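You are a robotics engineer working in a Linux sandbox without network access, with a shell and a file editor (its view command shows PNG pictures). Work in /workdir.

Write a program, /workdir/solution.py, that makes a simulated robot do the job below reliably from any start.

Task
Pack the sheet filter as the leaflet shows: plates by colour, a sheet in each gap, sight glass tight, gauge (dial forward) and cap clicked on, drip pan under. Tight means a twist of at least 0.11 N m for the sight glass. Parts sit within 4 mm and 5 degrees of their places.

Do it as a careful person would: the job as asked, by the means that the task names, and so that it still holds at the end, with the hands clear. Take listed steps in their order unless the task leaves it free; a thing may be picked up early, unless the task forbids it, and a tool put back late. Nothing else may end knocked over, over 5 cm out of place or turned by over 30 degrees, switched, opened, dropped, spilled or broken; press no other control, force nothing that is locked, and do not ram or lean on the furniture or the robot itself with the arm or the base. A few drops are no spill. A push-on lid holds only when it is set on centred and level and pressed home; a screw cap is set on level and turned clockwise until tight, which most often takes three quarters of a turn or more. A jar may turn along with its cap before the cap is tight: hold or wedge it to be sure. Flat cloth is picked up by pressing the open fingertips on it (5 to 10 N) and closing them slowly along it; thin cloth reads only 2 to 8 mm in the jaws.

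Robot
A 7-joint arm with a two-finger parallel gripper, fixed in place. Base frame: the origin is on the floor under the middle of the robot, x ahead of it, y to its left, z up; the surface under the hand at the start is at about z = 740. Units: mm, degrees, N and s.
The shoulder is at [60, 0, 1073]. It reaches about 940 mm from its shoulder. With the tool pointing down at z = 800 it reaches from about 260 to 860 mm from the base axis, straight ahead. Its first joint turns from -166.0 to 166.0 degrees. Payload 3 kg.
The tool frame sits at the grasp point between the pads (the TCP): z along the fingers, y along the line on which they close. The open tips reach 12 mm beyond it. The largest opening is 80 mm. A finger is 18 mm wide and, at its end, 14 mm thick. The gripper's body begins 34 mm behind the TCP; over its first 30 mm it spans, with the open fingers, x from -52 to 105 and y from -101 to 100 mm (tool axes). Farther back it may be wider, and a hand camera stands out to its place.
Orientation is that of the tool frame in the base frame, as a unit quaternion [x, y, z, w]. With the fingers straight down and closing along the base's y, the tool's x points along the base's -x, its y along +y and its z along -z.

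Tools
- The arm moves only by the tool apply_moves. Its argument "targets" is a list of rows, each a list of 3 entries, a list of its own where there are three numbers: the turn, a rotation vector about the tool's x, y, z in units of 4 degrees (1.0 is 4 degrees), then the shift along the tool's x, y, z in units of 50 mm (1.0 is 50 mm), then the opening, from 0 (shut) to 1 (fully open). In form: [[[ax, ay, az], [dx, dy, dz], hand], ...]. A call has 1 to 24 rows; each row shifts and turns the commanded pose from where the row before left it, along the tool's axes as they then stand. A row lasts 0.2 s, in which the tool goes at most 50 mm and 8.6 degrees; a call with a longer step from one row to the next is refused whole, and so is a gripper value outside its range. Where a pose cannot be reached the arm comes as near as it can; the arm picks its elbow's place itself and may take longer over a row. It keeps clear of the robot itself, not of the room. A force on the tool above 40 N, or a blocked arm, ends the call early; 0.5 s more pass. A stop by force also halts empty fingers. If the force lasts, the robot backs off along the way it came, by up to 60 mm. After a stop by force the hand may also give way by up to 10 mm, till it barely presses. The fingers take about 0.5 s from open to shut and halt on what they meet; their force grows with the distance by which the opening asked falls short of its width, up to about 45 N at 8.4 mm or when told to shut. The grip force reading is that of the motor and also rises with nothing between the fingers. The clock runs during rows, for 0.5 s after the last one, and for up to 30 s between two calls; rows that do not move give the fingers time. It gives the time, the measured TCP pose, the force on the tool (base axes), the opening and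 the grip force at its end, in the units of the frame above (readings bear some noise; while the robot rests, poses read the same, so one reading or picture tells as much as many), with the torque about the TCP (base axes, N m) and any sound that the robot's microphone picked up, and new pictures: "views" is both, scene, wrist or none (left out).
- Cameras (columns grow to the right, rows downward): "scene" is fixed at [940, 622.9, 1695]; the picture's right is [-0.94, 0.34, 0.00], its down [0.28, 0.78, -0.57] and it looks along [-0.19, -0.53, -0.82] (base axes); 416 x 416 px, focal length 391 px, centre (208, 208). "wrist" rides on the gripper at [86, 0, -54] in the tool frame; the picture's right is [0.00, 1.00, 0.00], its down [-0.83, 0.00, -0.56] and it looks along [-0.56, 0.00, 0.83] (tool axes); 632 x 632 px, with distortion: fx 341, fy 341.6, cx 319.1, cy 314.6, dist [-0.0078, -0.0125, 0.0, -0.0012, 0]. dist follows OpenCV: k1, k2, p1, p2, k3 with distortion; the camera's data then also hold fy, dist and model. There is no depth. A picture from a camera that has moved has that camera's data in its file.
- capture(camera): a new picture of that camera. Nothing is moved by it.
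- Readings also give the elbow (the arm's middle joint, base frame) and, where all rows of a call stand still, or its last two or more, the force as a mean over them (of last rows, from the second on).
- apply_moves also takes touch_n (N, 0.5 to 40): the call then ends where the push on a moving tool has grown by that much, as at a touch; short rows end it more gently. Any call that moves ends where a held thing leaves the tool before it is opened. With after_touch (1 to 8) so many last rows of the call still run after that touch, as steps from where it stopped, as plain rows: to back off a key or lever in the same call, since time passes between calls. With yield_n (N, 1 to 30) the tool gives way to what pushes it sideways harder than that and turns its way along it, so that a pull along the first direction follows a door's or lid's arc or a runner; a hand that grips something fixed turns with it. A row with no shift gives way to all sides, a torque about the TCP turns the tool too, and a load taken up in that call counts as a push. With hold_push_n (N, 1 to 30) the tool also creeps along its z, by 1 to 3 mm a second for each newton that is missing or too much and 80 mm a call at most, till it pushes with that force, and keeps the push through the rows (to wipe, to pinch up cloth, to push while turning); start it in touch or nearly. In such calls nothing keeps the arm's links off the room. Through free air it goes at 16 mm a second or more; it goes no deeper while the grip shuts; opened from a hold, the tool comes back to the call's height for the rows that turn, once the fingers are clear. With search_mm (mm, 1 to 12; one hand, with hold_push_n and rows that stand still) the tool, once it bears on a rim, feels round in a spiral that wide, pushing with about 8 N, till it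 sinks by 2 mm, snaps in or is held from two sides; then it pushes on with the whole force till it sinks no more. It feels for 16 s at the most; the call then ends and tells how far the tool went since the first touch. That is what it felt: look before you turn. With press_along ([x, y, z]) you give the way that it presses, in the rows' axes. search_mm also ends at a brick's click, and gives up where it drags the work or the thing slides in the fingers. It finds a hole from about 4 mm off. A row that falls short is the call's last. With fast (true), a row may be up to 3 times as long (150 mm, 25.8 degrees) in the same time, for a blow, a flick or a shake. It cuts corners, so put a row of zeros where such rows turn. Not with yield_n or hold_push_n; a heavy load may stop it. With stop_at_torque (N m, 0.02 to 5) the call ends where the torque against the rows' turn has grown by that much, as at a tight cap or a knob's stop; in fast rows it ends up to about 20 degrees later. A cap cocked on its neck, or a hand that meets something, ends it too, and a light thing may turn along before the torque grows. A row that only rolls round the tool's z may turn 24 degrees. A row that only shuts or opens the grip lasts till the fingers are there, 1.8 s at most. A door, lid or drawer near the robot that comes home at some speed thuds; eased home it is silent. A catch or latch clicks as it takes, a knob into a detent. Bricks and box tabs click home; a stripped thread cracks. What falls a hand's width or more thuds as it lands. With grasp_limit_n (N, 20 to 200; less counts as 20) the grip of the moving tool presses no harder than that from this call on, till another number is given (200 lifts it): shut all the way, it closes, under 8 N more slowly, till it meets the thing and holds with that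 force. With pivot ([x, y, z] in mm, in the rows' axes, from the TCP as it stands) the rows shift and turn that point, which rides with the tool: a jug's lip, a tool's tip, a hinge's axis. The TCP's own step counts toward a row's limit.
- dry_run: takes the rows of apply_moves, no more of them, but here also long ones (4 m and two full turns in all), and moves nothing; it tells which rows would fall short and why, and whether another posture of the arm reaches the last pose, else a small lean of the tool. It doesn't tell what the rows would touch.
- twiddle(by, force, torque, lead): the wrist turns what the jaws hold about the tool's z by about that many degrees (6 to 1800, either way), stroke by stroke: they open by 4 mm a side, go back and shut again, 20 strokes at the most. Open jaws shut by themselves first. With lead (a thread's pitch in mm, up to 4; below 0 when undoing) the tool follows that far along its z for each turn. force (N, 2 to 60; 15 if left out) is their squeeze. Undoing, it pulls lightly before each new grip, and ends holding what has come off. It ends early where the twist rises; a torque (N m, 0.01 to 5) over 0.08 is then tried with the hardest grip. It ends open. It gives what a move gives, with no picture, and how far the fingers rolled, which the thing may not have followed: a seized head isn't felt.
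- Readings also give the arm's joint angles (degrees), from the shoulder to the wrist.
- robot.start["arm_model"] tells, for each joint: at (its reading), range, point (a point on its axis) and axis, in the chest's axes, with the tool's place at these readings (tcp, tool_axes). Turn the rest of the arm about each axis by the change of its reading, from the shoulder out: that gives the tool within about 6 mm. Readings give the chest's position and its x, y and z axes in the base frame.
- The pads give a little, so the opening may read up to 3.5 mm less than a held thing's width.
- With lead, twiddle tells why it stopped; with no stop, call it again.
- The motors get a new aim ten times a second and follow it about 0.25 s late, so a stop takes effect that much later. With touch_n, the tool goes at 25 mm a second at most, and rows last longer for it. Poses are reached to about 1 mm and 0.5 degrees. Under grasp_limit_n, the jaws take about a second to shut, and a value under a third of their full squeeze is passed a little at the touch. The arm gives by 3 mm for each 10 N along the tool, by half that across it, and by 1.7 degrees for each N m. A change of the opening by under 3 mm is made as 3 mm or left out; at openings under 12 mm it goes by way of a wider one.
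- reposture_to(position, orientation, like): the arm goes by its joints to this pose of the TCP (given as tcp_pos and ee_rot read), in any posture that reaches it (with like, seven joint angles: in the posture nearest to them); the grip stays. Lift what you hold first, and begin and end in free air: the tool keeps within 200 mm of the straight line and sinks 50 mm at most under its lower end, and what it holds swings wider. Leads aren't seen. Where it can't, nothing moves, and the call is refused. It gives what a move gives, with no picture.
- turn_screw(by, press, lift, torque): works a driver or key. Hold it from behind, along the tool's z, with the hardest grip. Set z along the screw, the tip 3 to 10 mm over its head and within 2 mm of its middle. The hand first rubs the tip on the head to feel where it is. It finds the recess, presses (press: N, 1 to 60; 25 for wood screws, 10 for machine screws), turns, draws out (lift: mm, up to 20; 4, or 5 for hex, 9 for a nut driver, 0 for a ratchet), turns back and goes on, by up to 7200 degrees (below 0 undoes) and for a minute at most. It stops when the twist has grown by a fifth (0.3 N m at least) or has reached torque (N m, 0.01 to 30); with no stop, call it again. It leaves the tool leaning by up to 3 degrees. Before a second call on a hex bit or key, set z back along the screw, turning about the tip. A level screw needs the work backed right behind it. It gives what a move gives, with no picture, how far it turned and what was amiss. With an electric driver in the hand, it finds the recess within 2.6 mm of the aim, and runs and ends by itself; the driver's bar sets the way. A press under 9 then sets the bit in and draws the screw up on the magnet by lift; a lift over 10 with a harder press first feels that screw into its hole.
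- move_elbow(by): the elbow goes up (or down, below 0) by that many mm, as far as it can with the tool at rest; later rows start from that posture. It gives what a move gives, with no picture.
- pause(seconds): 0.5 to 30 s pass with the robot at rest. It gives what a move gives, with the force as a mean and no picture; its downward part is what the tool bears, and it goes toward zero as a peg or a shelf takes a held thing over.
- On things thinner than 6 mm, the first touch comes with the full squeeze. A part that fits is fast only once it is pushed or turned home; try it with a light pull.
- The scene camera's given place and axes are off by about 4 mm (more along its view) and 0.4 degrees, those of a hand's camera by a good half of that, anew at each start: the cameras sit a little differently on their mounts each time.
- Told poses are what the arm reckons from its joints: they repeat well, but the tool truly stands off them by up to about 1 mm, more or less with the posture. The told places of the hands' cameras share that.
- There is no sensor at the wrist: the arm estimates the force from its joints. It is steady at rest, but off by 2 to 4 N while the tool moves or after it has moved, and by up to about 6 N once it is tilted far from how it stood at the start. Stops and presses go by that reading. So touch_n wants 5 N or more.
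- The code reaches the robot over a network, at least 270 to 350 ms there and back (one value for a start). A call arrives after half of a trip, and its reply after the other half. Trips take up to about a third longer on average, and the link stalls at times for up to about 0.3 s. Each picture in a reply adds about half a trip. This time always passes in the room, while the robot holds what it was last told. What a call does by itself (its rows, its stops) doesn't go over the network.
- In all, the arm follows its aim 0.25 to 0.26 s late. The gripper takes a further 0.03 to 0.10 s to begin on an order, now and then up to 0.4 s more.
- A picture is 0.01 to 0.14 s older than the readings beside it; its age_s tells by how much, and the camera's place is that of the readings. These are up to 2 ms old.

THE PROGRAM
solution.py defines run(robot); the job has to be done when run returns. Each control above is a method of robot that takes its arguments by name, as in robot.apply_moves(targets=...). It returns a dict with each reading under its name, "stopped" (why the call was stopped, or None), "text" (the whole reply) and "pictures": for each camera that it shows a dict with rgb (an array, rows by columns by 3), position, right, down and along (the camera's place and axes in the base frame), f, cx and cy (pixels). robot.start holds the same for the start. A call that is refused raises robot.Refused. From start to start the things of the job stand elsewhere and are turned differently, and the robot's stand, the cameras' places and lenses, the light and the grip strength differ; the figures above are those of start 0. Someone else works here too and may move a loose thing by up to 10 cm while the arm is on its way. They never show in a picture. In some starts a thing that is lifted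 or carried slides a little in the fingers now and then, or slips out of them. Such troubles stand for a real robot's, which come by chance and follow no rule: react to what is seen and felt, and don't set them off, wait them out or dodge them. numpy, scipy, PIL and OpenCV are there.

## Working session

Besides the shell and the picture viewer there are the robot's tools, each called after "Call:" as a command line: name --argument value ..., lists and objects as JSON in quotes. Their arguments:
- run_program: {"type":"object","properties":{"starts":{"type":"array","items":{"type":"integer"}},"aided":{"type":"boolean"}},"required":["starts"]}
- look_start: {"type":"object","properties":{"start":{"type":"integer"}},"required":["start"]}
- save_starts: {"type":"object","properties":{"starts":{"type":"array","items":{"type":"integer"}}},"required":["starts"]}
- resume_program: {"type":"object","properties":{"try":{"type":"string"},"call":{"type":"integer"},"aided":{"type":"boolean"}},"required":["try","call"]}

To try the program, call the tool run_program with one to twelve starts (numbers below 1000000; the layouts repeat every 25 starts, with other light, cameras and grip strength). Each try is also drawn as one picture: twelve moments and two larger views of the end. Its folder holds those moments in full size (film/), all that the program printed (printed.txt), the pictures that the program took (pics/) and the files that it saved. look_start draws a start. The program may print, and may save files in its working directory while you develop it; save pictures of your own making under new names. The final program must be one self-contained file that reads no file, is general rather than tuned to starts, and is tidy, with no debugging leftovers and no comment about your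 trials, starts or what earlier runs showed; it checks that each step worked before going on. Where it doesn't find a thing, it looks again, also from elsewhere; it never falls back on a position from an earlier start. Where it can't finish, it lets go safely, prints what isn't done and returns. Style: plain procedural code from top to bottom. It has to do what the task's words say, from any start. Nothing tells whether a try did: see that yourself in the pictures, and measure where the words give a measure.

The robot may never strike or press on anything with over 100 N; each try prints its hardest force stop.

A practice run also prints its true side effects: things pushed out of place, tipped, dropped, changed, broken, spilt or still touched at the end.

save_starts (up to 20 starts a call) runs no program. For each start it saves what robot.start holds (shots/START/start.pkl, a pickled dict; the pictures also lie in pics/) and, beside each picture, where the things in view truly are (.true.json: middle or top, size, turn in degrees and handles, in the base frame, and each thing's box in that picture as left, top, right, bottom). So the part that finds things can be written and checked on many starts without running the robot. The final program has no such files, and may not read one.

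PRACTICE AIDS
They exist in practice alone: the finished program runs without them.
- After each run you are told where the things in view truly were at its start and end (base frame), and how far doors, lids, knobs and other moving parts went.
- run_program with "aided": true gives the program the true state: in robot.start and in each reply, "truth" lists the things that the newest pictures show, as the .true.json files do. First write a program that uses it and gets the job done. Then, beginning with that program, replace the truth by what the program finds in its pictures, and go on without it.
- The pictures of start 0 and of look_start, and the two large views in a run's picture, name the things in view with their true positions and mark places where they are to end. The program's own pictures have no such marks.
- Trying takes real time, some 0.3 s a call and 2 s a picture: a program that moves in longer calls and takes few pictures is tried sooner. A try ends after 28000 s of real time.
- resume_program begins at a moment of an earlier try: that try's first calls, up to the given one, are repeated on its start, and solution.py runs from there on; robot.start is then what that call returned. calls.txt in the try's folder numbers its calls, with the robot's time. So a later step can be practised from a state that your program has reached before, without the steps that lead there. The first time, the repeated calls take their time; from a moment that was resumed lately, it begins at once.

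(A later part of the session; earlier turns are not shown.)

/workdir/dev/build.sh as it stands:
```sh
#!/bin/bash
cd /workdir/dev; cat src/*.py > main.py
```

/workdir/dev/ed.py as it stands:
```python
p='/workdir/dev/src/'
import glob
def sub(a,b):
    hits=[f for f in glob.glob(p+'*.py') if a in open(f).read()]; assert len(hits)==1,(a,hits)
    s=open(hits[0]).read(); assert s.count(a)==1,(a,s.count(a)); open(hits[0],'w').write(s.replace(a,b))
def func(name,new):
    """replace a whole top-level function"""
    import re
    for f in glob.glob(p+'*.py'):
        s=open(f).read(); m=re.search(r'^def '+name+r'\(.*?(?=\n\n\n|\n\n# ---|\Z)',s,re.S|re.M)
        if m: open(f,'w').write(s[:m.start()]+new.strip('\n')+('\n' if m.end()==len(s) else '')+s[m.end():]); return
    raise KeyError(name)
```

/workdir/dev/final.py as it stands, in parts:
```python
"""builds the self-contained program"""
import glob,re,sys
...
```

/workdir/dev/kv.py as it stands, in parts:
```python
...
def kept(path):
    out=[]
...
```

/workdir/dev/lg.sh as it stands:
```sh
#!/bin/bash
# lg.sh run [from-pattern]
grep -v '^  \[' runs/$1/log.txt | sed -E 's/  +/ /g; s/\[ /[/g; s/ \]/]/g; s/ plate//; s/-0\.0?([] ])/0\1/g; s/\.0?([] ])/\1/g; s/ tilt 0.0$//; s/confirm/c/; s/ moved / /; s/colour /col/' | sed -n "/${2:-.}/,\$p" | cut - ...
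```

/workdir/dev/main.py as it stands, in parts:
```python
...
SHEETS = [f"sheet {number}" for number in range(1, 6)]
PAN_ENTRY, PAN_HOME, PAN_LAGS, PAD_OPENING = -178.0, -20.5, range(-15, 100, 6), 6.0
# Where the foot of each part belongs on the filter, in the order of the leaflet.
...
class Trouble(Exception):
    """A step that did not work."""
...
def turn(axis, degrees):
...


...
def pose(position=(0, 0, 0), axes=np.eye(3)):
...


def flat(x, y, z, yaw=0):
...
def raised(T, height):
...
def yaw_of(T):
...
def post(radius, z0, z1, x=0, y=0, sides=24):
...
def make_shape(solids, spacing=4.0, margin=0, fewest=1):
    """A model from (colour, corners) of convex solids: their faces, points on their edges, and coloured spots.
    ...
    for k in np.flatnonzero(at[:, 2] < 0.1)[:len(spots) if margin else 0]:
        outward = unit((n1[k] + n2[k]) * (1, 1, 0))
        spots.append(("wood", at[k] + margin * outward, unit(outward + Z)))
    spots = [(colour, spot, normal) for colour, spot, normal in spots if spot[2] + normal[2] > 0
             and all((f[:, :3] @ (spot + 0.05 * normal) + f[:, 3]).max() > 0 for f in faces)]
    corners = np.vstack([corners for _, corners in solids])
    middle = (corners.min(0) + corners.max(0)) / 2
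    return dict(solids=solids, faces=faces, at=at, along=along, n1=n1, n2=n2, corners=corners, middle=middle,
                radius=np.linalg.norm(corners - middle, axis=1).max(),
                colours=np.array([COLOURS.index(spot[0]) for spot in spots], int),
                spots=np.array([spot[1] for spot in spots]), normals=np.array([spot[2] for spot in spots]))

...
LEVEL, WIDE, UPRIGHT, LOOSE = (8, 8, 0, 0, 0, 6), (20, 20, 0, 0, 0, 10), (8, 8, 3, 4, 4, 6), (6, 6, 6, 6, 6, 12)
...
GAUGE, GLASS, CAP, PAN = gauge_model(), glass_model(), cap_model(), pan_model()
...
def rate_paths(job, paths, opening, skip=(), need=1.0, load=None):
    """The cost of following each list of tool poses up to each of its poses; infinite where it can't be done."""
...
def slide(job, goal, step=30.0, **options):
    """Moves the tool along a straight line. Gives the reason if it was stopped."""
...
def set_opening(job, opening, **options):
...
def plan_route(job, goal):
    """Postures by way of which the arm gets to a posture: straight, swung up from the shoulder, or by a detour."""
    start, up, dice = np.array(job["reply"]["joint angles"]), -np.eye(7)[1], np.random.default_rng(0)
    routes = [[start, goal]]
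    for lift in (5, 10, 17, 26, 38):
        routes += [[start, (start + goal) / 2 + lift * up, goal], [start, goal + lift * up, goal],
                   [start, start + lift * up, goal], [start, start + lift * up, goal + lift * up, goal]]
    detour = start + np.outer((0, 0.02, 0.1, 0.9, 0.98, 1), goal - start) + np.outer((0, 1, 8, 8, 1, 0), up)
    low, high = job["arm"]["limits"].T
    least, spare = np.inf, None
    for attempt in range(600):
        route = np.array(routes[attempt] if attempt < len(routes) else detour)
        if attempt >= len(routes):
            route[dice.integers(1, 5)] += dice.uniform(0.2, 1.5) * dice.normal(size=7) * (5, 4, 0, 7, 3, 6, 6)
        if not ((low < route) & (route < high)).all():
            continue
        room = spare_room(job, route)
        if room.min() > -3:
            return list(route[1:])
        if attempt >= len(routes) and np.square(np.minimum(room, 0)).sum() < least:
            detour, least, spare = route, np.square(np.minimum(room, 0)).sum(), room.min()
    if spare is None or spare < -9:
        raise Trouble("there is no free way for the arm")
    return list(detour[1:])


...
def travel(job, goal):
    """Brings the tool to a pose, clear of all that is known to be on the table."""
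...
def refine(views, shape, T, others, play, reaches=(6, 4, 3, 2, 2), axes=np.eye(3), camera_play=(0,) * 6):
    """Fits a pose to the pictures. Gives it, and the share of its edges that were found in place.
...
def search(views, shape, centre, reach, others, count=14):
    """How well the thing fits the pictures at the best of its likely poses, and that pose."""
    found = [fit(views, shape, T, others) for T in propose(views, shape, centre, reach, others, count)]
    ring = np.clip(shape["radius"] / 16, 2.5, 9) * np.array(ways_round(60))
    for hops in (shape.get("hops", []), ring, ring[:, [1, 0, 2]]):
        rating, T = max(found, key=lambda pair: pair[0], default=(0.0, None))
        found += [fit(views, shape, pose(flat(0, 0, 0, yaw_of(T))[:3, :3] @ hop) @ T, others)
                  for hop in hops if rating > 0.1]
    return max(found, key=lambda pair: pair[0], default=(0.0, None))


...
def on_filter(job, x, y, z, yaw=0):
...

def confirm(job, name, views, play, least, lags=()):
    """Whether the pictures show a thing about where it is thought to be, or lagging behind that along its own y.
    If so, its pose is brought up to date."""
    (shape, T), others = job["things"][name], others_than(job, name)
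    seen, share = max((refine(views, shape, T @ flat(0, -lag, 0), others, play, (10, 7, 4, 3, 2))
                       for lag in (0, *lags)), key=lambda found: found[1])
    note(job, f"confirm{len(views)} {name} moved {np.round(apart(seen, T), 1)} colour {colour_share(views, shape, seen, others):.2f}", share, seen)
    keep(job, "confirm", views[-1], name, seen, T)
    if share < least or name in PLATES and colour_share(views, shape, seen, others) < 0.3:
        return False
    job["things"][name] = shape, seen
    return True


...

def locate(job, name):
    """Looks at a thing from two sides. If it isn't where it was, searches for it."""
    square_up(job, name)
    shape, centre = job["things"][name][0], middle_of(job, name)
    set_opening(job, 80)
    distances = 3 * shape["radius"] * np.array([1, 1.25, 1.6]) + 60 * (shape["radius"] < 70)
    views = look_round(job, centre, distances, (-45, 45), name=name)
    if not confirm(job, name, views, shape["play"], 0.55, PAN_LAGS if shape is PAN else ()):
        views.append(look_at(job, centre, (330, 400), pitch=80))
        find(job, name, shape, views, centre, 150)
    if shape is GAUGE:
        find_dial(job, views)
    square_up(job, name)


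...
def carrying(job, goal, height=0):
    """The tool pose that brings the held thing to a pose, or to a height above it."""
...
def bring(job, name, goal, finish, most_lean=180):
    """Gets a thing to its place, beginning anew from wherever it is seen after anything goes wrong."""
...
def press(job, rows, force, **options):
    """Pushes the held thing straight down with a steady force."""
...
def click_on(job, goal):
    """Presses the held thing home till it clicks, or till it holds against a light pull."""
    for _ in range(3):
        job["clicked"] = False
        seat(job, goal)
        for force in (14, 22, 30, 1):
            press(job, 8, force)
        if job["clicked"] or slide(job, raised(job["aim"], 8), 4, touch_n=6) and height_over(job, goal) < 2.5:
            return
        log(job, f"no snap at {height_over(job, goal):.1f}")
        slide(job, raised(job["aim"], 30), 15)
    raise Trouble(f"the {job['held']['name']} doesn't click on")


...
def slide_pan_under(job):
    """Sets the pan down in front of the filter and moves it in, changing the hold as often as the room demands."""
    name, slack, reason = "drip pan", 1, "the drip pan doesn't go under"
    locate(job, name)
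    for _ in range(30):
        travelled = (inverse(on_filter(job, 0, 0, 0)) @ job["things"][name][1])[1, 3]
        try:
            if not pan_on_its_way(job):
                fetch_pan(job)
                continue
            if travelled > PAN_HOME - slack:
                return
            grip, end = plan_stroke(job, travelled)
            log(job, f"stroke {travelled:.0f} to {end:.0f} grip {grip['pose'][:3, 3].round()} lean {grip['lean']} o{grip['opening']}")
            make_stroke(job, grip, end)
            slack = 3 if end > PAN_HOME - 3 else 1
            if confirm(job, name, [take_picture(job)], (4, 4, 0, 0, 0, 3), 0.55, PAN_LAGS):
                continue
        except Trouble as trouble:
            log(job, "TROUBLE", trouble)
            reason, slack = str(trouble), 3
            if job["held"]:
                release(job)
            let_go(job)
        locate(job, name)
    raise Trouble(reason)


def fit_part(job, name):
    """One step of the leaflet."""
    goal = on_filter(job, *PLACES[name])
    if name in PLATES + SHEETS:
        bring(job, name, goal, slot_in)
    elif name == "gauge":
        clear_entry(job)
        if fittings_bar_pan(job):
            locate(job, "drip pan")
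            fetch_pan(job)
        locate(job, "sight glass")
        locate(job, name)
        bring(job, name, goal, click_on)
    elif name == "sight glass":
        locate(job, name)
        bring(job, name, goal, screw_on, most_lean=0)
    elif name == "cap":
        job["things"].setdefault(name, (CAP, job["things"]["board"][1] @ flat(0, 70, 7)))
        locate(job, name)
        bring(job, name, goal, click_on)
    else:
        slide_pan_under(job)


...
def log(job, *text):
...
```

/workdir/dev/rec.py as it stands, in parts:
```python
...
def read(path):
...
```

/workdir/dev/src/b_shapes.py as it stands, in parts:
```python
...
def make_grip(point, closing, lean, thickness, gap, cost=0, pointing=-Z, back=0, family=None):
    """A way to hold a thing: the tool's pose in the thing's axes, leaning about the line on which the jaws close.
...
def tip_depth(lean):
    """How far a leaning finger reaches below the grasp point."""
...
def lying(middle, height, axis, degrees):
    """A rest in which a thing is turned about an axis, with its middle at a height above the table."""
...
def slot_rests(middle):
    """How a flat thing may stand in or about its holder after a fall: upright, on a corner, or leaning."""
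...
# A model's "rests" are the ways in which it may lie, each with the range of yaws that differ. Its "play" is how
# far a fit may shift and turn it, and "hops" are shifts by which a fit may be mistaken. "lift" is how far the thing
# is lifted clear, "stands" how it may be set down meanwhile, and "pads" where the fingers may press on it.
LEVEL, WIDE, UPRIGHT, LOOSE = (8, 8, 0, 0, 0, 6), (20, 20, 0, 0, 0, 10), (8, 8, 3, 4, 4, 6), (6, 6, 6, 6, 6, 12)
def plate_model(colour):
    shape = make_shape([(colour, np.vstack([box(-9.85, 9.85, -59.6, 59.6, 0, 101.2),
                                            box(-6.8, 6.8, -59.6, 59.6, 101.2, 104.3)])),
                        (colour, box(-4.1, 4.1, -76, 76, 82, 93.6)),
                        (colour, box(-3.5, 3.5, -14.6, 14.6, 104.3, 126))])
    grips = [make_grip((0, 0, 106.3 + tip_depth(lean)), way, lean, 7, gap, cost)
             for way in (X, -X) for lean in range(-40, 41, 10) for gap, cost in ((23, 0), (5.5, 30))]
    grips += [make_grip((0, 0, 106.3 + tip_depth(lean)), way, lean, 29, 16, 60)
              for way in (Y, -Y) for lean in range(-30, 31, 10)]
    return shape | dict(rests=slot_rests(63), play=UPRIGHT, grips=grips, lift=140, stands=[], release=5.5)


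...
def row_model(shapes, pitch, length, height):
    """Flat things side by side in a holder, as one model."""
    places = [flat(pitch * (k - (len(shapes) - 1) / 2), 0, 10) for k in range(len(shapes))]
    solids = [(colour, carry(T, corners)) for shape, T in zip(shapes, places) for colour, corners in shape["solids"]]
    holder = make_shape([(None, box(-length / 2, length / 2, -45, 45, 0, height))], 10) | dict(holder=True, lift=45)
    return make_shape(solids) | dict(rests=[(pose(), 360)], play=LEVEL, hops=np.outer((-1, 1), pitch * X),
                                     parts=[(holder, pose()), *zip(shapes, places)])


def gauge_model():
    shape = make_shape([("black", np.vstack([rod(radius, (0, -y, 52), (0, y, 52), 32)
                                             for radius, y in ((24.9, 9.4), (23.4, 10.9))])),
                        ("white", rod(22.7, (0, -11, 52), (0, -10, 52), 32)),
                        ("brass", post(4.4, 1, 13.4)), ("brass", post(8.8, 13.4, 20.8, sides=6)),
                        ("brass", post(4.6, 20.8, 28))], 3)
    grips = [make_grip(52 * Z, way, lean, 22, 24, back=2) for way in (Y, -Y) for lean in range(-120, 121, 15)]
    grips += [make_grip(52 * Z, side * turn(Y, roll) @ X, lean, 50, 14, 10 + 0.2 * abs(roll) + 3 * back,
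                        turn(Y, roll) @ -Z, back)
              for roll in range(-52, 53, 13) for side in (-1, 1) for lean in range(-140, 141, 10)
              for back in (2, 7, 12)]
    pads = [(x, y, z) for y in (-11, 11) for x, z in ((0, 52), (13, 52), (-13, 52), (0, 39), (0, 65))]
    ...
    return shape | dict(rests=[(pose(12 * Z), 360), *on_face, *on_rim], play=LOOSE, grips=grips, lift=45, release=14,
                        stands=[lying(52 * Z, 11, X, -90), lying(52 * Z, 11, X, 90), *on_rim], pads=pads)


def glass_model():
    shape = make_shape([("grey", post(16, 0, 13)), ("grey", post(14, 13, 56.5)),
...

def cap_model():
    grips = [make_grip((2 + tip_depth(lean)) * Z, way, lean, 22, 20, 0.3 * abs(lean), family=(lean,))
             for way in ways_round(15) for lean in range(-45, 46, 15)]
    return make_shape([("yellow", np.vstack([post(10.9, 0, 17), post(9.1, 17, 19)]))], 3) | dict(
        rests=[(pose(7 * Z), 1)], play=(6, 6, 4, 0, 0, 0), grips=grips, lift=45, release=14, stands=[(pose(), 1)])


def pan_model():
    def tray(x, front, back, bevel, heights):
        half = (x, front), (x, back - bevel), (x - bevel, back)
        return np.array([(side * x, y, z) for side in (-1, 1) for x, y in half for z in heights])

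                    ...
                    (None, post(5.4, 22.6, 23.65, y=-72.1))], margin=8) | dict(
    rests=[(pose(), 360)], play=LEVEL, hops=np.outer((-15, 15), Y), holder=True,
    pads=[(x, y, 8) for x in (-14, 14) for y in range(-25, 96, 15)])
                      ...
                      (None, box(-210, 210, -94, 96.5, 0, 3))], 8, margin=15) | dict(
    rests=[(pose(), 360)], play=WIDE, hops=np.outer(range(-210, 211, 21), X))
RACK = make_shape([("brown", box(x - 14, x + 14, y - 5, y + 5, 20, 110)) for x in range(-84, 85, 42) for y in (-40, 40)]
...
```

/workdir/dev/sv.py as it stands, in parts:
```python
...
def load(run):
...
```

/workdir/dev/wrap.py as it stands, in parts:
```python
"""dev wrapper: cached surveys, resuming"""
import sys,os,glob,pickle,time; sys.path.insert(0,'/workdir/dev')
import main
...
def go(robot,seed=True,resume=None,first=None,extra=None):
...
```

```bash
cd /workdir/dev; cat > /tmp/e6.py <<'EOF'
import sys; sys.path.insert(0,'/workdir/dev')
from ed import *
sub('''        for force in (14, 22, 30, 1):
            press(job, 8, force)
''','''        for force in (14, 22, 30):
            if not job["clicked"]:
                press(job, 8, force)
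        press(job, 8, 1)
''')
sub('for lift in (5, 10, 17, 26, 38):','for lift in (2, 4, 6, 9, 13, 18, 26, 38):')
EOF
python3 /tmp/e6.py; ./build.sh; cat >> wrap.py <<'EOF'
def faults(plan,last=None):
    """practice only: lets go of a thing after lifting it. plan: name -> list of (height, lean degrees)"""
    TH=main.take_hold
    def take_hold(job,name,grip):
        TH(job,name,grip)
        if plan.get(name):
            h,*more=plan[name].pop(0); main.slide(job,main.raised(job['aim'],h),20)
            if more: more[0](job)
            main.log(job,'FAULT',name,h); main.set_opening(job,grip['thickness']+8); main.set_opening(job,0)
    main.take_hold=take_hold
    global real_fit
    F=real_fit
    def fit(job,name):
        F(job,name)
        if name==last: raise main.Trouble('practice ends')
    real_fit=fit
EOF
cat > ../solution.py <<'EOF'
import sys; sys.path.insert(0,'/workdir/dev')
from wrap import *
def run(robot):
    faults({'cap':[(30,),(45,),(45,),(60,)],'sight glass':[(40,)]},'cap')
    go(robot,seed=False,first='sight glass')
EOF
```

```text
(no output)
```

Call:
run_program --starts '[1004,1006,1020]'

```text
start 1004: the program ran to its end; ended at 1848 s after 887 calls; force stops 0; side effects: none; picture: runs/032_start1004/film.png
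truly, at the start (base frame, mm): inlet plate middle [460.0, -162.0, 813.0], turned 107.0 degrees; outlet plate middle [431.0, -66.0, 813.0], turned 107.0 degrees; inlet plate middle [446.0, -114.0, 813.0], turned 107.0 degrees; outlet plate middle [417.0, -18.0, 813.0], turned 107.0 degrees; filter sheet middle [771.0, -141.0, 810.0], turned 96.0 degrees; filter sheet middle [767.0, -104.0, 810.0], turned 96.0 degrees; filter sheet middle [763.0, -66.0, 810.0], turned 96.0 degrees; filter sheet middle [759.0, -28.0, 810.0], turned 96.0 degrees; filter sheet middle [754.0, 10.0, 810.0], turned 96.0 degrees; drip pan middle [618.0, 364.0, 755.0], turned 65.0 degrees; pressure gauge middle [647.0, 499.0, 790.0], turned 86.0 degrees; sight glass middle [570.0, 505.0, 787.0], turned 86.0 degrees; vent cap middle [490.0, 527.0, 757.0], turned 29.0 degrees; leaflet middle [353.0, 332.0, 873.0], turned 89.0 degrees
truly, at the end (base frame, mm): inlet plate middle [460.0, -162.0, 813.0], turned 107.0 degrees; outlet plate middle [431.0, -66.0, 813.0], turned 107.0 degrees; inlet plate middle [446.0, -114.0, 813.0], turned 107.0 degrees; outlet plate middle [417.0, -18.0, 813.0], turned 107.0 degrees; filter sheet middle [771.0, -141.0, 810.0], turned 96.0 degrees; filter sheet middle [767.0, -104.0, 810.0], turned 96.0 degrees; filter sheet middle [763.0, -66.0, 810.0], turned 96.0 degrees; filter sheet middle [759.0, -28.0, 810.0], turned 96.0 degrees; filter sheet middle [754.0, 10.0, 810.0], turned 96.0 degrees; drip pan middle [618.0, 364.0, 755.0], turned 65.0 degrees; pressure gauge middle [647.0, 499.0, 790.0], turned 86.0 degrees; sight glass middle [590.0, 249.0, 891.0], turned 45.0 degrees; vent cap middle [496.0, 585.0, 751.0], turned -159.0 degrees; leaflet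 middle [353.0, 332.0, 873.0], turned 89.0 degrees
Stopped: there is no way to hold the cap. Not done: cap, drip pan.
1014

start 1006: the program ran to its end; ended at 536 s after 207 calls; force stops 0; side effects: none; picture: runs/032_start1006/film.png
truly, at the start (base frame, mm): inlet plate middle [386.0, -264.0, 813.0], turned 97.0 degrees; outlet plate middle [373.0, -165.0, 813.0], turned 97.0 degrees; inlet plate middle [379.0, -215.0, 813.0], turned 97.0 degrees; outlet plate middle [367.0, -115.0, 813.0], turned 97.0 degrees; filter sheet middle [629.0, -160.0, 810.0], turned 63.0 degrees; filter sheet middle [646.0, -126.0, 810.0], turned 63.0 degrees; filter sheet middle [664.0, -92.0, 810.0], turned 63.0 degrees; filter sheet middle [681.0, -59.0, 810.0], turned 63.0 degrees; filter sheet middle [699.0, -25.0, 810.0], turned 63.0 degrees; drip pan middle [567.0, 294.0, 755.0], turned 118.0 degrees; pressure gauge middle [651.0, 458.0, 790.0], turned 98.0 degrees; sight glass middle [575.0, 447.0, 787.0], turned 98.0 degrees; vent cap middle [505.0, 437.0, 757.0], turned 98.0 degrees; leaflet middle [323.0, 274.0, 873.0], turned 84.0 degrees
truly, at the end (base frame, mm): inlet plate middle [386.0, -264.0, 813.0], turned 97.0 degrees; outlet plate middle [373.0, -165.0, 813.0], turned 97.0 degrees; inlet plate middle [379.0, -215.0, 813.0], turned 97.0 degrees; outlet plate middle [367.0, -115.0, 813.0], turned 97.0 degrees; filter sheet middle [629.0, -160.0, 810.0], turned 63.0 degrees; filter sheet middle [646.0, -126.0, 810.0], turned 63.0 degrees; filter sheet middle [664.0, -92.0, 810.0], turned 63.0 degrees; filter sheet middle [681.0, -59.0, 810.0], turned 63.0 degrees; filter sheet middle [699.0, -25.0, 810.0], turned 63.0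 degrees; drip pan middle [567.0, 294.0, 755.0], turned 118.0 degrees; pressure gauge middle [651.0, 458.0, 790.0], turned 98.0 degrees; sight glass middle [540.0, 199.0, 891.0], turned -35.0 degrees; vent cap middle [540.0, 199.0, 928.0], turned -122.0 degrees; leaflet middle [323.0, 274.0, 873.0], turned 84.0 degrees
Stopped: practice ends. Not done: cap, drip pan.
342

start 1020: the program ran to its end; ended at 526 s after 205 calls; force stops 0; side effects: none; picture: runs/032_start1020/film.png
truly, at the start (base frame, mm): inlet plate middle [796.0, 316.0, 813.0], turned -106.0 degrees; outlet plate middle [769.0, 219.0, 813.0], turned -106.0 degrees; inlet plate middle [783.0, 267.0, 813.0], turned -106.0 degrees; outlet plate middle [755.0, 171.0, 813.0], turned -106.0 degrees; filter sheet middle [492.0, 266.0, 810.0], turned -105.0 degrees; filter sheet middle [482.0, 229.0, 810.0], turned -105.0 degrees; filter sheet middle [472.0, 192.0, 810.0], turned -105.0 degrees; filter sheet middle [462.0, 156.0, 810.0], turned -105.0 degrees; filter sheet middle [452.0, 119.0, 810.0], turned -105.0 degrees; drip pan middle [600.0, -219.0, 755.0], turned -94.0 degrees; pressure gauge middle [604.0, -438.0, 790.0], turned -72.0 degrees; sight glass middle [678.0, -414.0, 787.0], turned -72.0 degrees; vent cap middle [758.0, -375.0, 757.0], turned -4.0 degrees; sheet holder middle [472.0, 192.0, 757.0], turned -105.0 degrees
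truly, at the end (base frame, mm): inlet plate middle [796.0, 316.0, 813.0], turned -106.0 degrees; outlet plate middle [769.0, 219.0, 813.0], turned -106.0 degrees; inlet plate middle [783.0, 267.0, 813.0], turned -106.0 degrees; outlet plate middle [755.0, 171.0, 813.0], turned -106.0 degrees; filter sheet middle [492.0, 266.0, 810.0], turned -105.0 degrees; filter sheet middle [482.0, 229.0, 810.0], turned -105.0 degrees; filter sheet middle [472.0, 192.0, 810.0], turned -105.0 degrees; filter sheet middle [462.0, 156.0, 810.0], turned -105.0 degrees; filter sheet middle [452.0, 119.0, 810.0], turned -105.0 degrees; drip pan middle [600.0, -219.0, 755.0], turned -94.0 degrees; pressure gauge middle [604.0, -438.0, 790.0], turned -72.0 degrees; sight glass middle [660.0, -149.0, 891.0], turned 147.0 degrees; vent cap middle [660.0, -149.0, 928.0], turned -153.0 degrees
Stopped: practice ends. Not done: cap, drip pan.
331
```

```bash
cd /workdir; for r in 1004 1006 1020; do echo == $r; dev/lg.sh 032_start$r "plan sight" | grep -v "^in hand\|^c1\|^took\|^plan" | cut -c1-110 | awk '/FAULT cap/{n++} n>0' | head -$([ $r = 1004 ] && echo 26 || echo 14); done; cat dev/shots.py; python3 dev/shots.py 032_start1004 "(496,585,751)" "range(100,400)" | tail -2
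```

```text
== 1004
FAULT cap 30
TROUBLE the cap slipped out of the fingers
c2 cap [3 0] col0.03 0.12 [374.4 47.3 80] yaw -164.9 tilt 0.2
cap 0.58 [373.5 48.6 8.3] yaw -90
FAULT cap 45
TROUBLE the cap slipped out of the fingers
c2 cap [2.6 0] col0.00 0.11 [373.4 49.4 95.6] yaw -165.2 tilt 0.1
cap 0.65 [373.6 48.6 7.8] yaw -90
FAULT cap 45
TROUBLE the cap slipped out of the fingers
c2 cap [3.5 0] col0.00 0.10 [373.4 48.6 94.5] yaw -165.1 tilt 0.2
cap 0.69 [372.9 48.6 8.3] yaw -90
FAULT cap 60
TROUBLE the cap slipped out of the fingers
c2 cap [3.2 0] col0.00 0.16 [371.3 47.2 115.3] yaw -165.1 tilt 0.3
cap 0.31 [450.8 93 2.5] yaw -90
cap 0.31 [450.8 93 2.5] yaw -90
cap 0.36 [450.6 93.6 1.5] yaw -90
TROUBLE there is no way to hold the cap
c2 cap [1.2 0] col0.70 0.40 [451.3 93.1 0.7] yaw -90
cap 0.27 [4.513e+02 9.310e+01 3.000e-01] yaw -90
cap 0.29 [450.1 93.4 3.6] yaw -90
cap 0.29 [450.1 93.4 3.6] yaw -90
TROUBLE there is no way to hold the cap
c2 cap [1.5 0] col0.69 0.36 [451.2 92.9 1.5] yaw -90
cap 0.27 [4.519e+02 9.220e+01 2.000e-01] yaw -90
== 1006
FAULT cap 30
TROUBLE the cap slipped out of the fingers
c2 cap [1.4 0] col0.00 0.10 [352 31.8 82.7] yaw -135 tilt 0.1
cap 0.76 [351.5 33.3 8.2] yaw -90
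FAULT cap 45
TROUBLE the cap slipped out of the fingers
c2 cap [4.4 0] col0.00 0.14 [351.7 33.2 93.9] yaw -135 tilt 0.3
cap 0.80 [351.2 32.9 8.9] yaw -90
FAULT cap 45
TROUBLE the cap slipped out of the fingers
c2 cap [4.9 0] col0.00 0.09 [352.4 32.4 94.6] yaw -134.9 tilt 0.2
cap 0.78 [351.2 32.9 8.5] yaw -90
FAULT cap 60
TROUBLE the cap slipped out of the fingers
== 1020
FAULT cap 30
TROUBLE the cap slipped out of the fingers
c2 cap [1.8 0] col0.00 0.06 [340.7 96.8 82.5] yaw 150 tilt 0.2
cap 0.55 [340.1 97.2 9.1] yaw 90
FAULT cap 45
TROUBLE the cap slipped out of the fingers
c2 cap [2.9 0] col0.00 0.10 [340.9 94.4 98.1] yaw 149.8 tilt 0.2
cap 0.56 [339.7 97.4 9.4] yaw 90
FAULT cap 45
TROUBLE the cap slipped out of the fingers
c2 cap [0.7 0] col0.00 0.08 [340.4 96.5 98.7] yaw 149.9
cap 0.55 [339.7 97.3 9.2] yaw 90
FAULT cap 60
TROUBLE the cap slipped out of the fingers
"""shots.py run name calls... : crops round a thing's true place from the pictures of some calls"""
import sys,pickle; sys.path.insert(0,'/workdir/dev')
from main import *
from rec import read
run='/workdir/runs/'+sys.argv[1]; P=np.array(eval(sys.argv[2]),float); L=read(run); out=[]
half=float(sys.argv[4]) if len(sys.argv)>4 else 90
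for c in eval(sys.argv[3]):
    r=L[c][2]
    if not isinstance(r,dict) or 'wrist' not in r.get('pictures',{}): continue
    p=r['pictures']['wrist']; v=make_view(p); u=project(v,P); d=np.linalg.norm(P-v['eye'][:3,3]); s=341*half/d
    M=np.array([[160/s,0,160-u[0]*160/s],[0,160/s,160-u[1]*160/s]])
    im=cv2.warpAffine(np.ascontiguousarray(p['rgb'][:,:,::-1]),M,(320,320),flags=cv2.INTER_CUBIC); cv2.putText(im,str(c),(3,14),0,0.5,(0,255,255),1); out.append(im)
while len(out)%4: out.append(out[0]*0)
cv2.imwrite('/workdir/view/a.png',np.vstack([np.hstack(out[k:k+4]) for k in range(0,len(out),4)]))
```

```bash
cd /workdir; grep -n "capture\|^cap 0" runs/032_start1004/log.txt | awk -F'[][]' '/capture/{printf "%s ",$2} /cap 0/{printf "| "}' | cut -c1-420; python3 dev/shots.py 032_start1004 "(496,585,751)" "range(176,222)" 26; python3 -c "
import cv2; im=cv2.imread('/workdir/view/a.png'); cv2.imwrite('/workdir/view/a.png',cv2.resize(im[:1280],None,fx=0.6,fy=0.6,interpolation=cv2.INTER_AREA))"
```

```text
2 4 6 8 10 12 14 16 18 20 22 24 26 28 30 32 | 35 37 40 53 55 57 60 66 76 81 83 85 | 87 89 91 | 94 107 109 111 | 114 127 129 131 | 134 147 149 151 | 154 167 169 171 | 173 175 177 | 179 181 183 185 187 189 | 193 197 199 | 201 203 205 | 207 209 211 214 216 218 | 220 222 224 226 228 230 234 238 240 | 242 244 246 | 248 250 252 255 257 259 | 261 263 265 267 269 271 275 279 281 | 283 285 287 | 289 291 293 296 298 300 | 302 
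```

View /workdir/view/a.png

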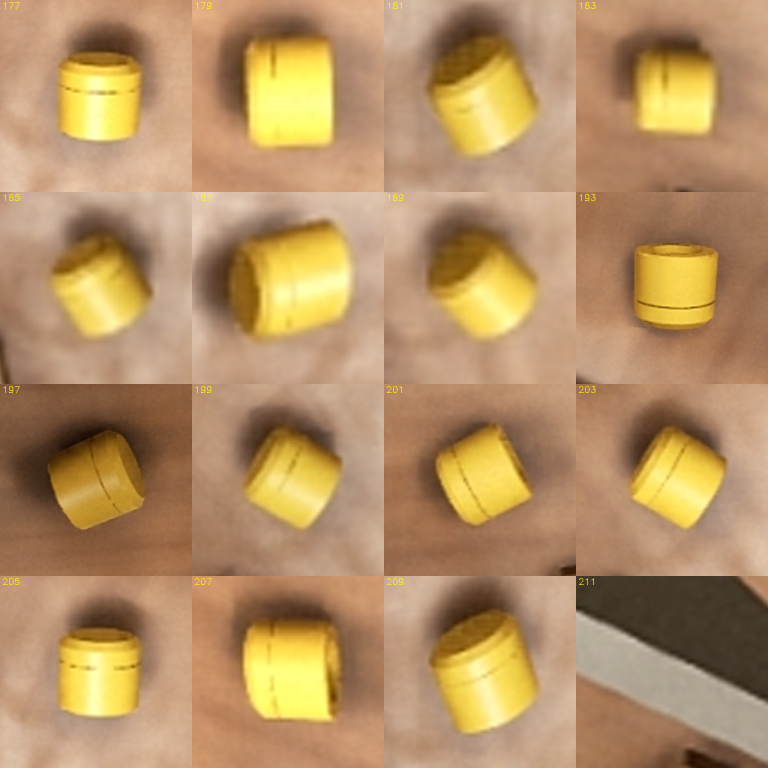

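```bash
cd /workdir/dev; cat > /tmp/q.py <<'EOF'
import sys; sys.path.insert(0,'/workdir/dev')
from sv import *
import kv,glob,re,os
def model(g,h): return make_shape([("yellow",post(10.9,0,g)),("yellow",np.vstack([post(10.9,g,17),post(9.1,17,19)])),(None,post(h,-0.05,1))],3)|dict(rests=[(pose(7*Z),1),lying(9.5*Z,15,X,90)],play=(6,6,4,0,0,12))
th,view,L=load('032_start1004'); V=[view(c) for c in (193,197,199,201,203,205,207,209)]
flip=pose(19*Z,turn(X,180))
r,T=search(V,model(12.5,7),np.array([496,585,751.]),40,[]); print(r,T[:3,3],T[:3,2])
for g in (11.5,12,12.5,13,13.5,14):
    print(g,[round(refine(V,model(g,h),T,[],(6,6,4,0,0,12),(7,5,3,2,2))[1],2) for h in (4,5,6,7,8)])
S=model(12.8,7)
for k in range(0,8,2): print([round(refine(V[k:k+2],S,t,[],S['play'],(10,7,4,3,2))[1],2) for t in (T,T@flip)])
EOF
python3 /tmp/q.py; cat kv.py | head -12
```

```text
0.3623938561923684 [498.89 576.76 751.25] [-0.36  0.93  0.  ]
11.5 [np.float64(0.53), np.float64(0.52), np.float64(0.51), np.float64(0.5), np.float64(0.52)]
12 [np.float64(0.53), np.float64(0.53), np.float64(0.53), np.float64(0.51), np.float64(0.52)]
12.5 [np.float64(0.54), np.float64(0.53), np.float64(0.53), np.float64(0.51), np.float64(0.53)]
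13 [np.float64(0.54), np.float64(0.53), np.float64(0.53), np.float64(0.51), np.float64(0.53)]
13.5 [np.float64(0.54), np.float64(0.54), np.float64(0.54), np.float64(0.51), np.float64(0.52)]
14 [np.float64(0.53), np.float64(0.53), np.float64(0.52), np.float64(0.51), np.float64(0.52)]
[np.float64(0.39), np.float64(0.81)]
[np.float64(0.54), np.float64(0.73)]
[np.float64(0.61), np.float64(0.9)]
[np.float64(0.59), np.float64(0.78)]
"""kv.py run [idx,...]: list or draw kept fits"""
import sys; sys.path.insert(0,'/workdir/dev')
from ov import *
def kept(path):
    out=[]
    with open(path+'/kept.pkl','rb') as f:
        while True:
            try: out.append(pickle.load(f))
            except EOFError: return out
def getall(run):
    path='/workdir/runs/'+run; th,c=load(path); V=run_views(path,c); L=read(path)
    # call number ignoring refusals
```

```bash
cd /workdir/dev; cat > /tmp/q.py <<'EOF'
import sys; sys.path.insert(0,'/workdir/dev')
from sv import *
import kv,glob,re,os
def model(g,h): return make_shape([("yellow",post(10.9,0,g)),("yellow",np.vstack([post(10.9,g,17),post(9.1,17,19)])),(None,post(h,-0.05,1))],3)|dict(rests=[(pose(7*Z),1),lying(9.5*Z,15,X,90)],play=(6,6,4,0,0,12))
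th,view,L=load('032_start1004'); V=[view(c) for c in (193,197,199,201,203,205,207,209)]
flip=pose(19*Z,turn(X,180))
r,T=search(V,model(12.5,7),np.array([496,585,751.]),40,[]); T=T@flip
for g in (11.5,12,12.5,13,13.5):
    print(g,np.array([refine(V,model(g,h),T,[],(6,6,4,0,0,12),(7,5,3,2,2))[1] for h in (4,5,6,7,8)]))
S=model(12.5,6.5); out=[]
for f in sorted(glob.glob('/workdir/runs/02[6-9]_*/kept.pkl')+glob.glob('/workdir/runs/031_*/kept.pkl')):
    run=f.split('/')[3]; txt=open(f[:-8]+'log.txt').read()
    m=re.search(r'\[(\d+)\] capture wrist\n(?:  \[.*repos.*\n)+  \[(\d+)\] capture wrist\nconfirm2 cap moved \[ *([\d.]+).*colour [\d.]+ ([\d.]+) \[(.*?)\] yaw',txt)
    if not m or float(m[4])<0.5: continue
    try: th,view,L=load(run)
    except Exception as e: continue
    V=[view(int(m[1])),view(int(m[2]))]; T=th['filter'][1]@pose([float(x) for x in m[5].split()])
    out.append([float(m[4])]+[refine(V,S,t,[],S['play'],(10,7,4,3,2))[1] for t in (T,T@flip,T@pose(9.5*Z+1.4*Z,turn(X,90))@pose(-9.5*Z))])
out=np.array(out); print(len(out),out.mean(0),out.min(0),out.max(0)); print(np.sort(out[:,1]-out[:,2])[:8])
EOF
timeout 570 python3 /tmp/q.py
```

```text
11.5 [0.73 0.74 0.76 0.76 0.76]
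12 [0.76 0.78 0.79 0.8  0.79]
12.5 [0.75 0.77 0.78 0.78 0.77]
13 [0.77 0.78 0.78 0.8  0.79]
13.5 [0.75 0.77 0.79 0.79 0.78]
30 [0.82 0.77 0.48 0.29] [0.66 0.64 0.37 0.1 ] [0.9  0.9  0.57 0.38]
[0.18 0.19 0.22 0.23 0.23 0.23 0.23 0.23]
```

```bash
cd /workdir/dev; cat > /tmp/e7.py <<'EOF'
import sys; sys.path.insert(0,'/workdir/dev')
from ed import *
sub('''radius=np.linalg.norm(corners - middle, axis=1).max(),
''','''radius=np.linalg.norm(corners - middle, axis=1).max(), doubts=[],
''')
sub('''# far a fit may shift and turn it, and "hops" are shifts by which a fit may be mistaken. "lift" is how far the thing
# is lifted clear, "stands" how it may be set down meanwhile, and "pads" where the fingers may press on it.''',
'''# far a fit may shift and turn it, and "doubts" are poses, in its own axes, that a fit may confuse. "lift" is how far
# it is lifted clear, "stands" how it may be set down meanwhile, and "pads" where the fingers may press on it.''')
sub('play=LEVEL, hops=np.outer((-1, 1), pitch * X),','play=LEVEL, doubts=[pose(-pitch * X), pose(pitch * X)],')
sub('play=LEVEL, hops=np.outer((-15, 15), Y), holder=True,','play=LEVEL, doubts=[pose(-15 * Y), pose(15 * Y)], holder=True,')
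sub('hops=np.outer(range(-210, 211, 21), X))','doubts=[pose(x * X) for x in range(-210, 211, 21)])')
sub('''                        pads=pads)


def holder_push''','''                        pads=pads, doubts=[pose(y * Y) for y in range(-99, 16, 6)])


def holder_push''')
sub('PAN_ENTRY, PAN_HOME, PAN_LAGS, PAD_OPENING = -178.0, -20.5, range(-15, 100, 6), 6.0','PAN_ENTRY, PAN_HOME, PAD_OPENING = -178.0, -20.5, 6.0')
sub('''    ring = np.clip(shape["radius"] / 16, 2.5, 9) * np.array(ways_round(60))
    for hops in (shape.get("hops", []), ring, ring[:, [1, 0, 2]]):
        rating, T = max(found, key=lambda pair: pair[0], default=(0.0, None))
        found += [fit(views, shape, pose(flat(0, 0, 0, yaw_of(T))[:3, :3] @ hop) @ T, others)
                  for hop in hops if rating > 0.1]
''','''    hops = np.clip(shape["radius"] / 16, 2.5, 9) * np.array(ways_round(30))
    for doubts, ring in ((shape["doubts"], []), ([], hops[::2]), ([], hops[1::2])):
        rating, T = max(found, key=lambda pair: pair[0], default=(0.0, None))
        if rating > 0.1:
            guesses = [T @ doubt for doubt in doubts] + [pose(turn(Z, yaw_of(T)) @ hop) @ T for hop in ring]
            found += [fit(views, shape, guess, others) for guess in guesses]
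''')
sub('''def confirm(job, name, views, play, least, lags=()):
    """Whether the pictures show a thing about where it is thought to be, or lagging behind that along its own y.
    If so, its pose is brought up to date."""''','''def confirm(job, name, views, play, least, doubts=()):
    """Whether the pictures show a thing about where it is thought to be, or off that by one of the doubts.
    If so, its pose is brought up to date."""''')
sub('''T @ flat(0, -lag, 0), others, play, (10, 7, 4, 3, 2))
                       for lag in (0, *lags))''','''T @ doubt, others, play, (10, 7, 4, 3, 2))
                       for doubt in (pose(), *doubts))''')
sub('0.55, PAN_LAGS if shape is PAN else ()):','0.55, shape["doubts"]):')
sub('0.55, PAN_LAGS):','0.55, PAN["doubts"]):')
func('cap_model','''def cap_model():
    shape = make_shape([("yellow", post(10.9, 0, 12.8)), ("yellow", np.vstack([post(10.9, 12.8, 17), post(9.1, 17, 19)])),
                        (None, post(7, -0.05, 1))], 3)
    grips = [make_grip((2 + tip_depth(lean)) * Z, way, lean, 22, 20, 0.3 * abs(lean), family=(lean,))
             for way in ways_round(15) for lean in range(-45, 46, 15)]
    grips += [make_grip(z * Z, way, s * lean, 22, 20, 40, back=8, family=(s * lean,))
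              for way in ways_round(15) for s in (-1, 1) for z, lean in ((11, 50), (11, 60), (8, 120), (8, 130))]
    return shape | dict(rests=[(pose(7 * Z), 1), lying(9.5 * Z, 15, X, 90)], play=(6, 6, 4, 0, 0, 12), grips=grips,
                        doubts=[pose(19 * Z, turn(X, 180))], lift=45, release=14,
                        stands=[(pose(), 1), lying(9.5 * Z, 11, X, 90)])
''')
sub('''        locate(job, name)
        bring(job, name, goal, click_on)
    else:''','''        locate(job, name)
        bring(job, name, goal, click_on, most_lean=45)
    else:''')
sub('''    return shape | dict(rests=slot_rests(63), play=UPRIGHT, grips=grips, lift=140, stands=[], release=5.5)''',
'''    grips += [make_grip(116 * Z, way, lean, 29, 16, 100, back=8) for way in (Y, -Y) for lean in (-60, -45, 45, 60)]
    return shape | dict(rests=slot_rests(63) + [lying(63 * Z, 10, Y, 90)], play=UPRIGHT, grips=grips, lift=140,
                        stands=[(pose(), 180)], release=5.5)''')
sub('''        bring(job, name, goal, slot_in)''','''        bring(job, name, goal, slot_in, most_lean=40)''')
EOF
python3 /tmp/e7.py; ./build.sh; python3 final.py; cat >> wrap.py <<'EOF'
def topple(x,y,yaw,axis,deg,height):
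    def act(job):
        h=job['held']; S=h['shape']
        if 'cap' in h['name']: main.slide(job,main.raised(job['aim'],20))
        T=main.on_filter(job,x,y,height,yaw)@main.pose(axes=main.turn(axis,deg))@main.pose(-S['middle'])
        best=min([(main.rate_paths(job,[[main.carrying(job,T@main.flat(0,0,0,a))]],30)[0,0],a) for a in ((0,180) if 'cap' not in h['name'] else range(0,360,30))])
        main.travel(job,main.carrying(job,T@main.flat(0,0,0,best[1])))
    return act
EOF
cat > ../solution.py <<'EOF'
import sys; sys.path.insert(0,'/workdir/dev')
from wrap import *
import os
def run(robot):
    s=int(os.getcwd().split('start')[-1])%25
    X,Y=main.X,main.Y
    if s==4:
        faults({'cap':[(40,topple(200,-130,30,X,55,30))]},'cap'); go(robot,seed=True,first='sight glass')
    if s==20:
        faults({'cap':[(40,topple(150,-160,100,X,55,60))]},'cap'); go(robot,seed=True,first='sight glass')
    if s==6:
        faults({'first red plate':[(140,topple(150,-170,0,Y,35,90))]},'first red plate'); go(robot,seed=True)
    if s==2:
        faults({'first red plate':[(140,topple(50,-200,0,Y,35,90))]},'first red plate'); go(robot,seed=True)
EOF
for s in 4 20 6 2; do ls surveys | grep -E "^($s|$((s+25))|$((s+50))|$((s+75))|$((s+1000)))\.pkl" | tr '\n' ' '; done
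```

```text
long 256 122 shape = make_shape([("yellow", post(10.9, 0, 12.8)), ("yello
1692 lines
1004.pkl 29.pkl 4.pkl 1020.pkl 45.pkl 70.pkl 95.pkl 1006.pkl 31.pkl 2.pkl 52.pkl 77.pkl 
```

Call:
run_program --starts '[1004,1020,1006,77]'

```text
start 1004: the program ran to its end; ended at 239 s after 96 calls; force stops 0; side effects: none; picture: runs/033_start1004/film.png
truly, at the start (base frame, mm): inlet plate middle [460.0, -162.0, 813.0], turned 107.0 degrees; outlet plate middle [431.0, -66.0, 813.0], turned 107.0 degrees; inlet plate middle [446.0, -114.0, 813.0], turned 107.0 degrees; outlet plate middle [417.0, -18.0, 813.0], turned 107.0 degrees; filter sheet middle [771.0, -141.0, 810.0], turned 96.0 degrees; filter sheet middle [767.0, -104.0, 810.0], turned 96.0 degrees; filter sheet middle [763.0, -66.0, 810.0], turned 96.0 degrees; filter sheet middle [759.0, -28.0, 810.0], turned 96.0 degrees; filter sheet middle [754.0, 10.0, 810.0], turned 96.0 degrees; drip pan middle [618.0, 364.0, 755.0], turned 65.0 degrees; pressure gauge middle [647.0, 499.0, 790.0], turned 86.0 degrees; sight glass middle [570.0, 505.0, 787.0], turned 86.0 degrees; vent cap middle [490.0, 527.0, 757.0], turned 29.0 degrees; leaflet middle [353.0, 332.0, 873.0], turned 89.0 degrees
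truly, at the end (base frame, mm): inlet plate middle [460.0, -162.0, 813.0], turned 107.0 degrees; outlet plate middle [431.0, -66.0, 813.0], turned 107.0 degrees; inlet plate middle [446.0, -114.0, 813.0], turned 107.0 degrees; outlet plate middle [417.0, -18.0, 813.0], turned 107.0 degrees; filter sheet middle [771.0, -141.0, 810.0], turned 96.0 degrees; filter sheet middle [767.0, -104.0, 810.0], turned 96.0 degrees; filter sheet middle [763.0, -66.0, 810.0], turned 96.0 degrees; filter sheet middle [759.0, -28.0, 810.0], turned 96.0 degrees; filter sheet middle [754.0, 10.0, 810.0], turned 96.0 degrees; drip pan middle [618.0, 364.0, 755.0], turned 65.0 degrees; pressure gauge middle [647.0, 499.0, 790.0], turned 86.0 degrees; sight glass middle [590.0, 249.0, 891.0], turned 143.0 degrees; vent cap middle [590.0, 249.0, 928.0], turned 73.0 degrees; leaflet middle [353.0, 332.0, 873.0], turned 89.0 degrees
Stopped: practice ends. Not done: cap, drip pan.
115

start 1020: the program ran to its end; ended at 264 s after 99 calls; force stops 0; side effects: none; picture: runs/033_start1020/film.png
truly, at the start (base frame, mm): inlet plate middle [796.0, 316.0, 813.0], turned -106.0 degrees; outlet plate middle [769.0, 219.0, 813.0], turned -106.0 degrees; inlet plate middle [783.0, 267.0, 813.0], turned -106.0 degrees; outlet plate middle [755.0, 171.0, 813.0], turned -106.0 degrees; filter sheet middle [492.0, 266.0, 810.0], turned -105.0 degrees; filter sheet middle [482.0, 229.0, 810.0], turned -105.0 degrees; filter sheet middle [472.0, 192.0, 810.0], turned -105.0 degrees; filter sheet middle [462.0, 156.0, 810.0], turned -105.0 degrees; filter sheet middle [452.0, 119.0, 810.0], turned -105.0 degrees; drip pan middle [600.0, -219.0, 755.0], turned -94.0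 degrees; pressure gauge middle [604.0, -438.0, 790.0], turned -72.0 degrees; sight glass middle [678.0, -414.0, 787.0], turned -72.0 degrees; vent cap middle [758.0, -375.0, 757.0], turned -4.0 degrees; sheet holder middle [472.0, 192.0, 757.0], turned -105.0 degrees
truly, at the end (base frame, mm): inlet plate middle [796.0, 316.0, 813.0], turned -106.0 degrees; outlet plate middle [769.0, 219.0, 813.0], turned -106.0 degrees; inlet plate middle [783.0, 267.0, 813.0], turned -106.0 degrees; outlet plate middle [755.0, 171.0, 813.0], turned -106.0 degrees; filter sheet middle [492.0, 266.0, 810.0], turned -105.0 degrees; filter sheet middle [482.0, 229.0, 810.0], turned -105.0 degrees; filter sheet middle [472.0, 192.0, 810.0], turned -105.0 degrees; filter sheet middle [462.0, 156.0, 810.0], turned -105.0 degrees; filter sheet middle [452.0, 119.0, 810.0], turned -105.0 degrees; drip pan middle [600.0, -219.0, 755.0], turned -94.0 degrees; pressure gauge middle [604.0, -438.0, 790.0], turned -72.0 degrees; sight glass middle [660.0, -149.0, 891.0], turned 136.0 degrees; vent cap middle [660.0, -149.0, 928.0], turned 95.0 degrees
Stopped: practice ends. Not done: cap, drip pan.
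121

start 1006: the program ran to its end; ended at 275 s after 139 calls; force stops 0; side effects: none; picture: runs/033_start1006/film.png
truly, at the start (base frame, mm): inlet plate middle [386.0, -264.0, 813.0], turned 97.0 degrees; outlet plate middle [373.0, -165.0, 813.0], turned 97.0 degrees; inlet plate middle [379.0, -215.0, 813.0], turned 97.0 degrees; outlet plate middle [367.0, -115.0, 813.0], turned 97.0 degrees; filter sheet middle [629.0, -160.0, 810.0], turned 63.0 degrees; filter sheet middle [646.0, -126.0, 810.0], turned 63.0 degrees; filter sheet middle [664.0, -92.0, 810.0], turned 63.0 degrees; filter sheet middle [681.0, -59.0, 810.0], turned 63.0 degrees; filter sheet middle [699.0, -25.0, 810.0], turned 63.0 degrees; drip pan middle [567.0, 294.0, 755.0], turned 118.0 degrees; pressure gauge middle [651.0, 458.0, 790.0], turned 98.0 degrees; sight glass middle [575.0, 447.0, 787.0], turned 98.0 degrees; vent cap middle [505.0, 437.0, 757.0], turned 98.0 degrees; leaflet middle [323.0, 274.0, 873.0], turned 84.0 degrees
truly, at the end (base frame, mm): inlet plate middle [708.0, 173.0, 750.0], turned -90.0 degrees; outlet plate middle [373.0, -165.0, 813.0], turned 97.0 degrees; inlet plate middle [379.0, -215.0, 813.0], turned 97.0 degrees; outlet plate middle [367.0, -115.0, 813.0], turned 97.0 degrees; filter sheet middle [629.0, -160.0, 810.0], turned 63.0 degrees; filter sheet middle [646.0, -126.0, 810.0], turned 63.0 degrees; filter sheet middle [664.0, -92.0, 810.0], turned 63.0 degrees; filter sheet middle [681.0, -59.0, 810.0], turned 63.0 degrees; filter sheet middle [699.0, -25.0, 810.0], turned 63.0 degrees; drip pan middle [567.0, 294.0, 755.0], turned 118.0 degrees; pressure gauge middle [651.0, 458.0, 790.0], turned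 98.0 degrees; sight glass middle [575.0, 447.0, 787.0], turned 98.0 degrees; vent cap middle [505.0, 437.0, 757.0], turned 98.0 degrees; leaflet middle [323.0, 274.0, 873.0], turned 84.0 degrees
Stopped: there is no way to hold the first red plate. Not done: first red plate, second red plate, first blue plate, second blue plate, sheet 1, sheet 2, sheet 3, sheet 4, sheet 5, gauge, sight glass, cap, drip pan.
123

start 77: the program ran to its end; ended at 184 s after 89 calls; force stops 0; side effects: none; picture: runs/033_start77/film.png
truly, at the start (base frame, mm): inlet plate middle [793.0, 357.0, 813.0], turned -90.0 degrees; outlet plate middle [794.0, 257.0, 813.0], turned -90.0 degrees; inlet plate middle [793.0, 307.0, 813.0], turned -90.0 degrees; outlet plate middle [794.0, 207.0, 813.0], turned -90.0 degrees; filter sheet middle [496.0, 279.0, 810.0], turned -98.0 degrees; filter sheet middle [491.0, 242.0, 810.0], turned -98.0 degrees; filter sheet middle [486.0, 204.0, 810.0], turned -98.0 degrees; filter sheet middle [481.0, 166.0, 810.0], turned -98.0 degrees; filter sheet middle [476.0, 129.0, 810.0], turned -98.0 degrees; drip pan middle [636.0, -99.0, 755.0], turned -95.0 degrees; pressure gauge middle [607.0, -215.0, 790.0], turned -108.0 degrees; sight glass middle [701.0, -240.0, 764.0], turned -13.0 degrees; vent cap middle [747.0, -261.0, 757.0], turned -108.0 degrees; oak stave middle [618.0, -431.0, 800.0], turned -90.0 degrees; fittings board middle [676.0, -237.0, 752.0], turned -108.0 degrees; oak stave middle [618.0, -473.0, 800.0], turned -90.0 degrees
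truly, at the end (base frame, mm): inlet plate middle [660.0, 104.0, 843.0], turned -90.0 degrees; outlet plate middle [794.0, 257.0, 813.0], turned -90.0 degrees; inlet plate middle [793.0, 307.0, 813.0], turned -90.0 degrees; outlet plate middle [794.0, 207.0, 813.0], turned -90.0 degrees; filter sheet middle [496.0, 279.0, 810.0], turned -98.0 degrees; filter sheet middle [491.0, 242.0, 810.0], turned -98.0 degrees; filter sheet middle [486.0, 204.0, 810.0], turned -98.0 degrees; filter sheet middle [481.0, 166.0, 810.0], turned -98.0 degrees; filter sheet middle [476.0, 129.0, 810.0], turned -98.0 degrees; drip pan middle [636.0, -99.0, 755.0], turned -95.0 degrees; pressure gauge middle [607.0, -215.0, 790.0], turned -108.0 degrees; sight glass middle [701.0, -240.0, 764.0], turned -13.0 degrees; vent cap middle [747.0, -261.0, 757.0], turned -108.0 degrees; oak stave middle [618.0, -431.0, 800.0], turned -90.0 degrees; fittings board middle [676.0, -237.0, 752.0], turned -108.0 degrees; oak stave middle [618.0, -473.0, 800.0], turned -90.0 degrees
Stopped: practice ends. Not done: first red plate, second red plate, first blue plate, second blue plate, sheet 1, sheet 2, sheet 3, sheet 4, sheet 5, gauge, sight glass, cap, drip pan.
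98
```

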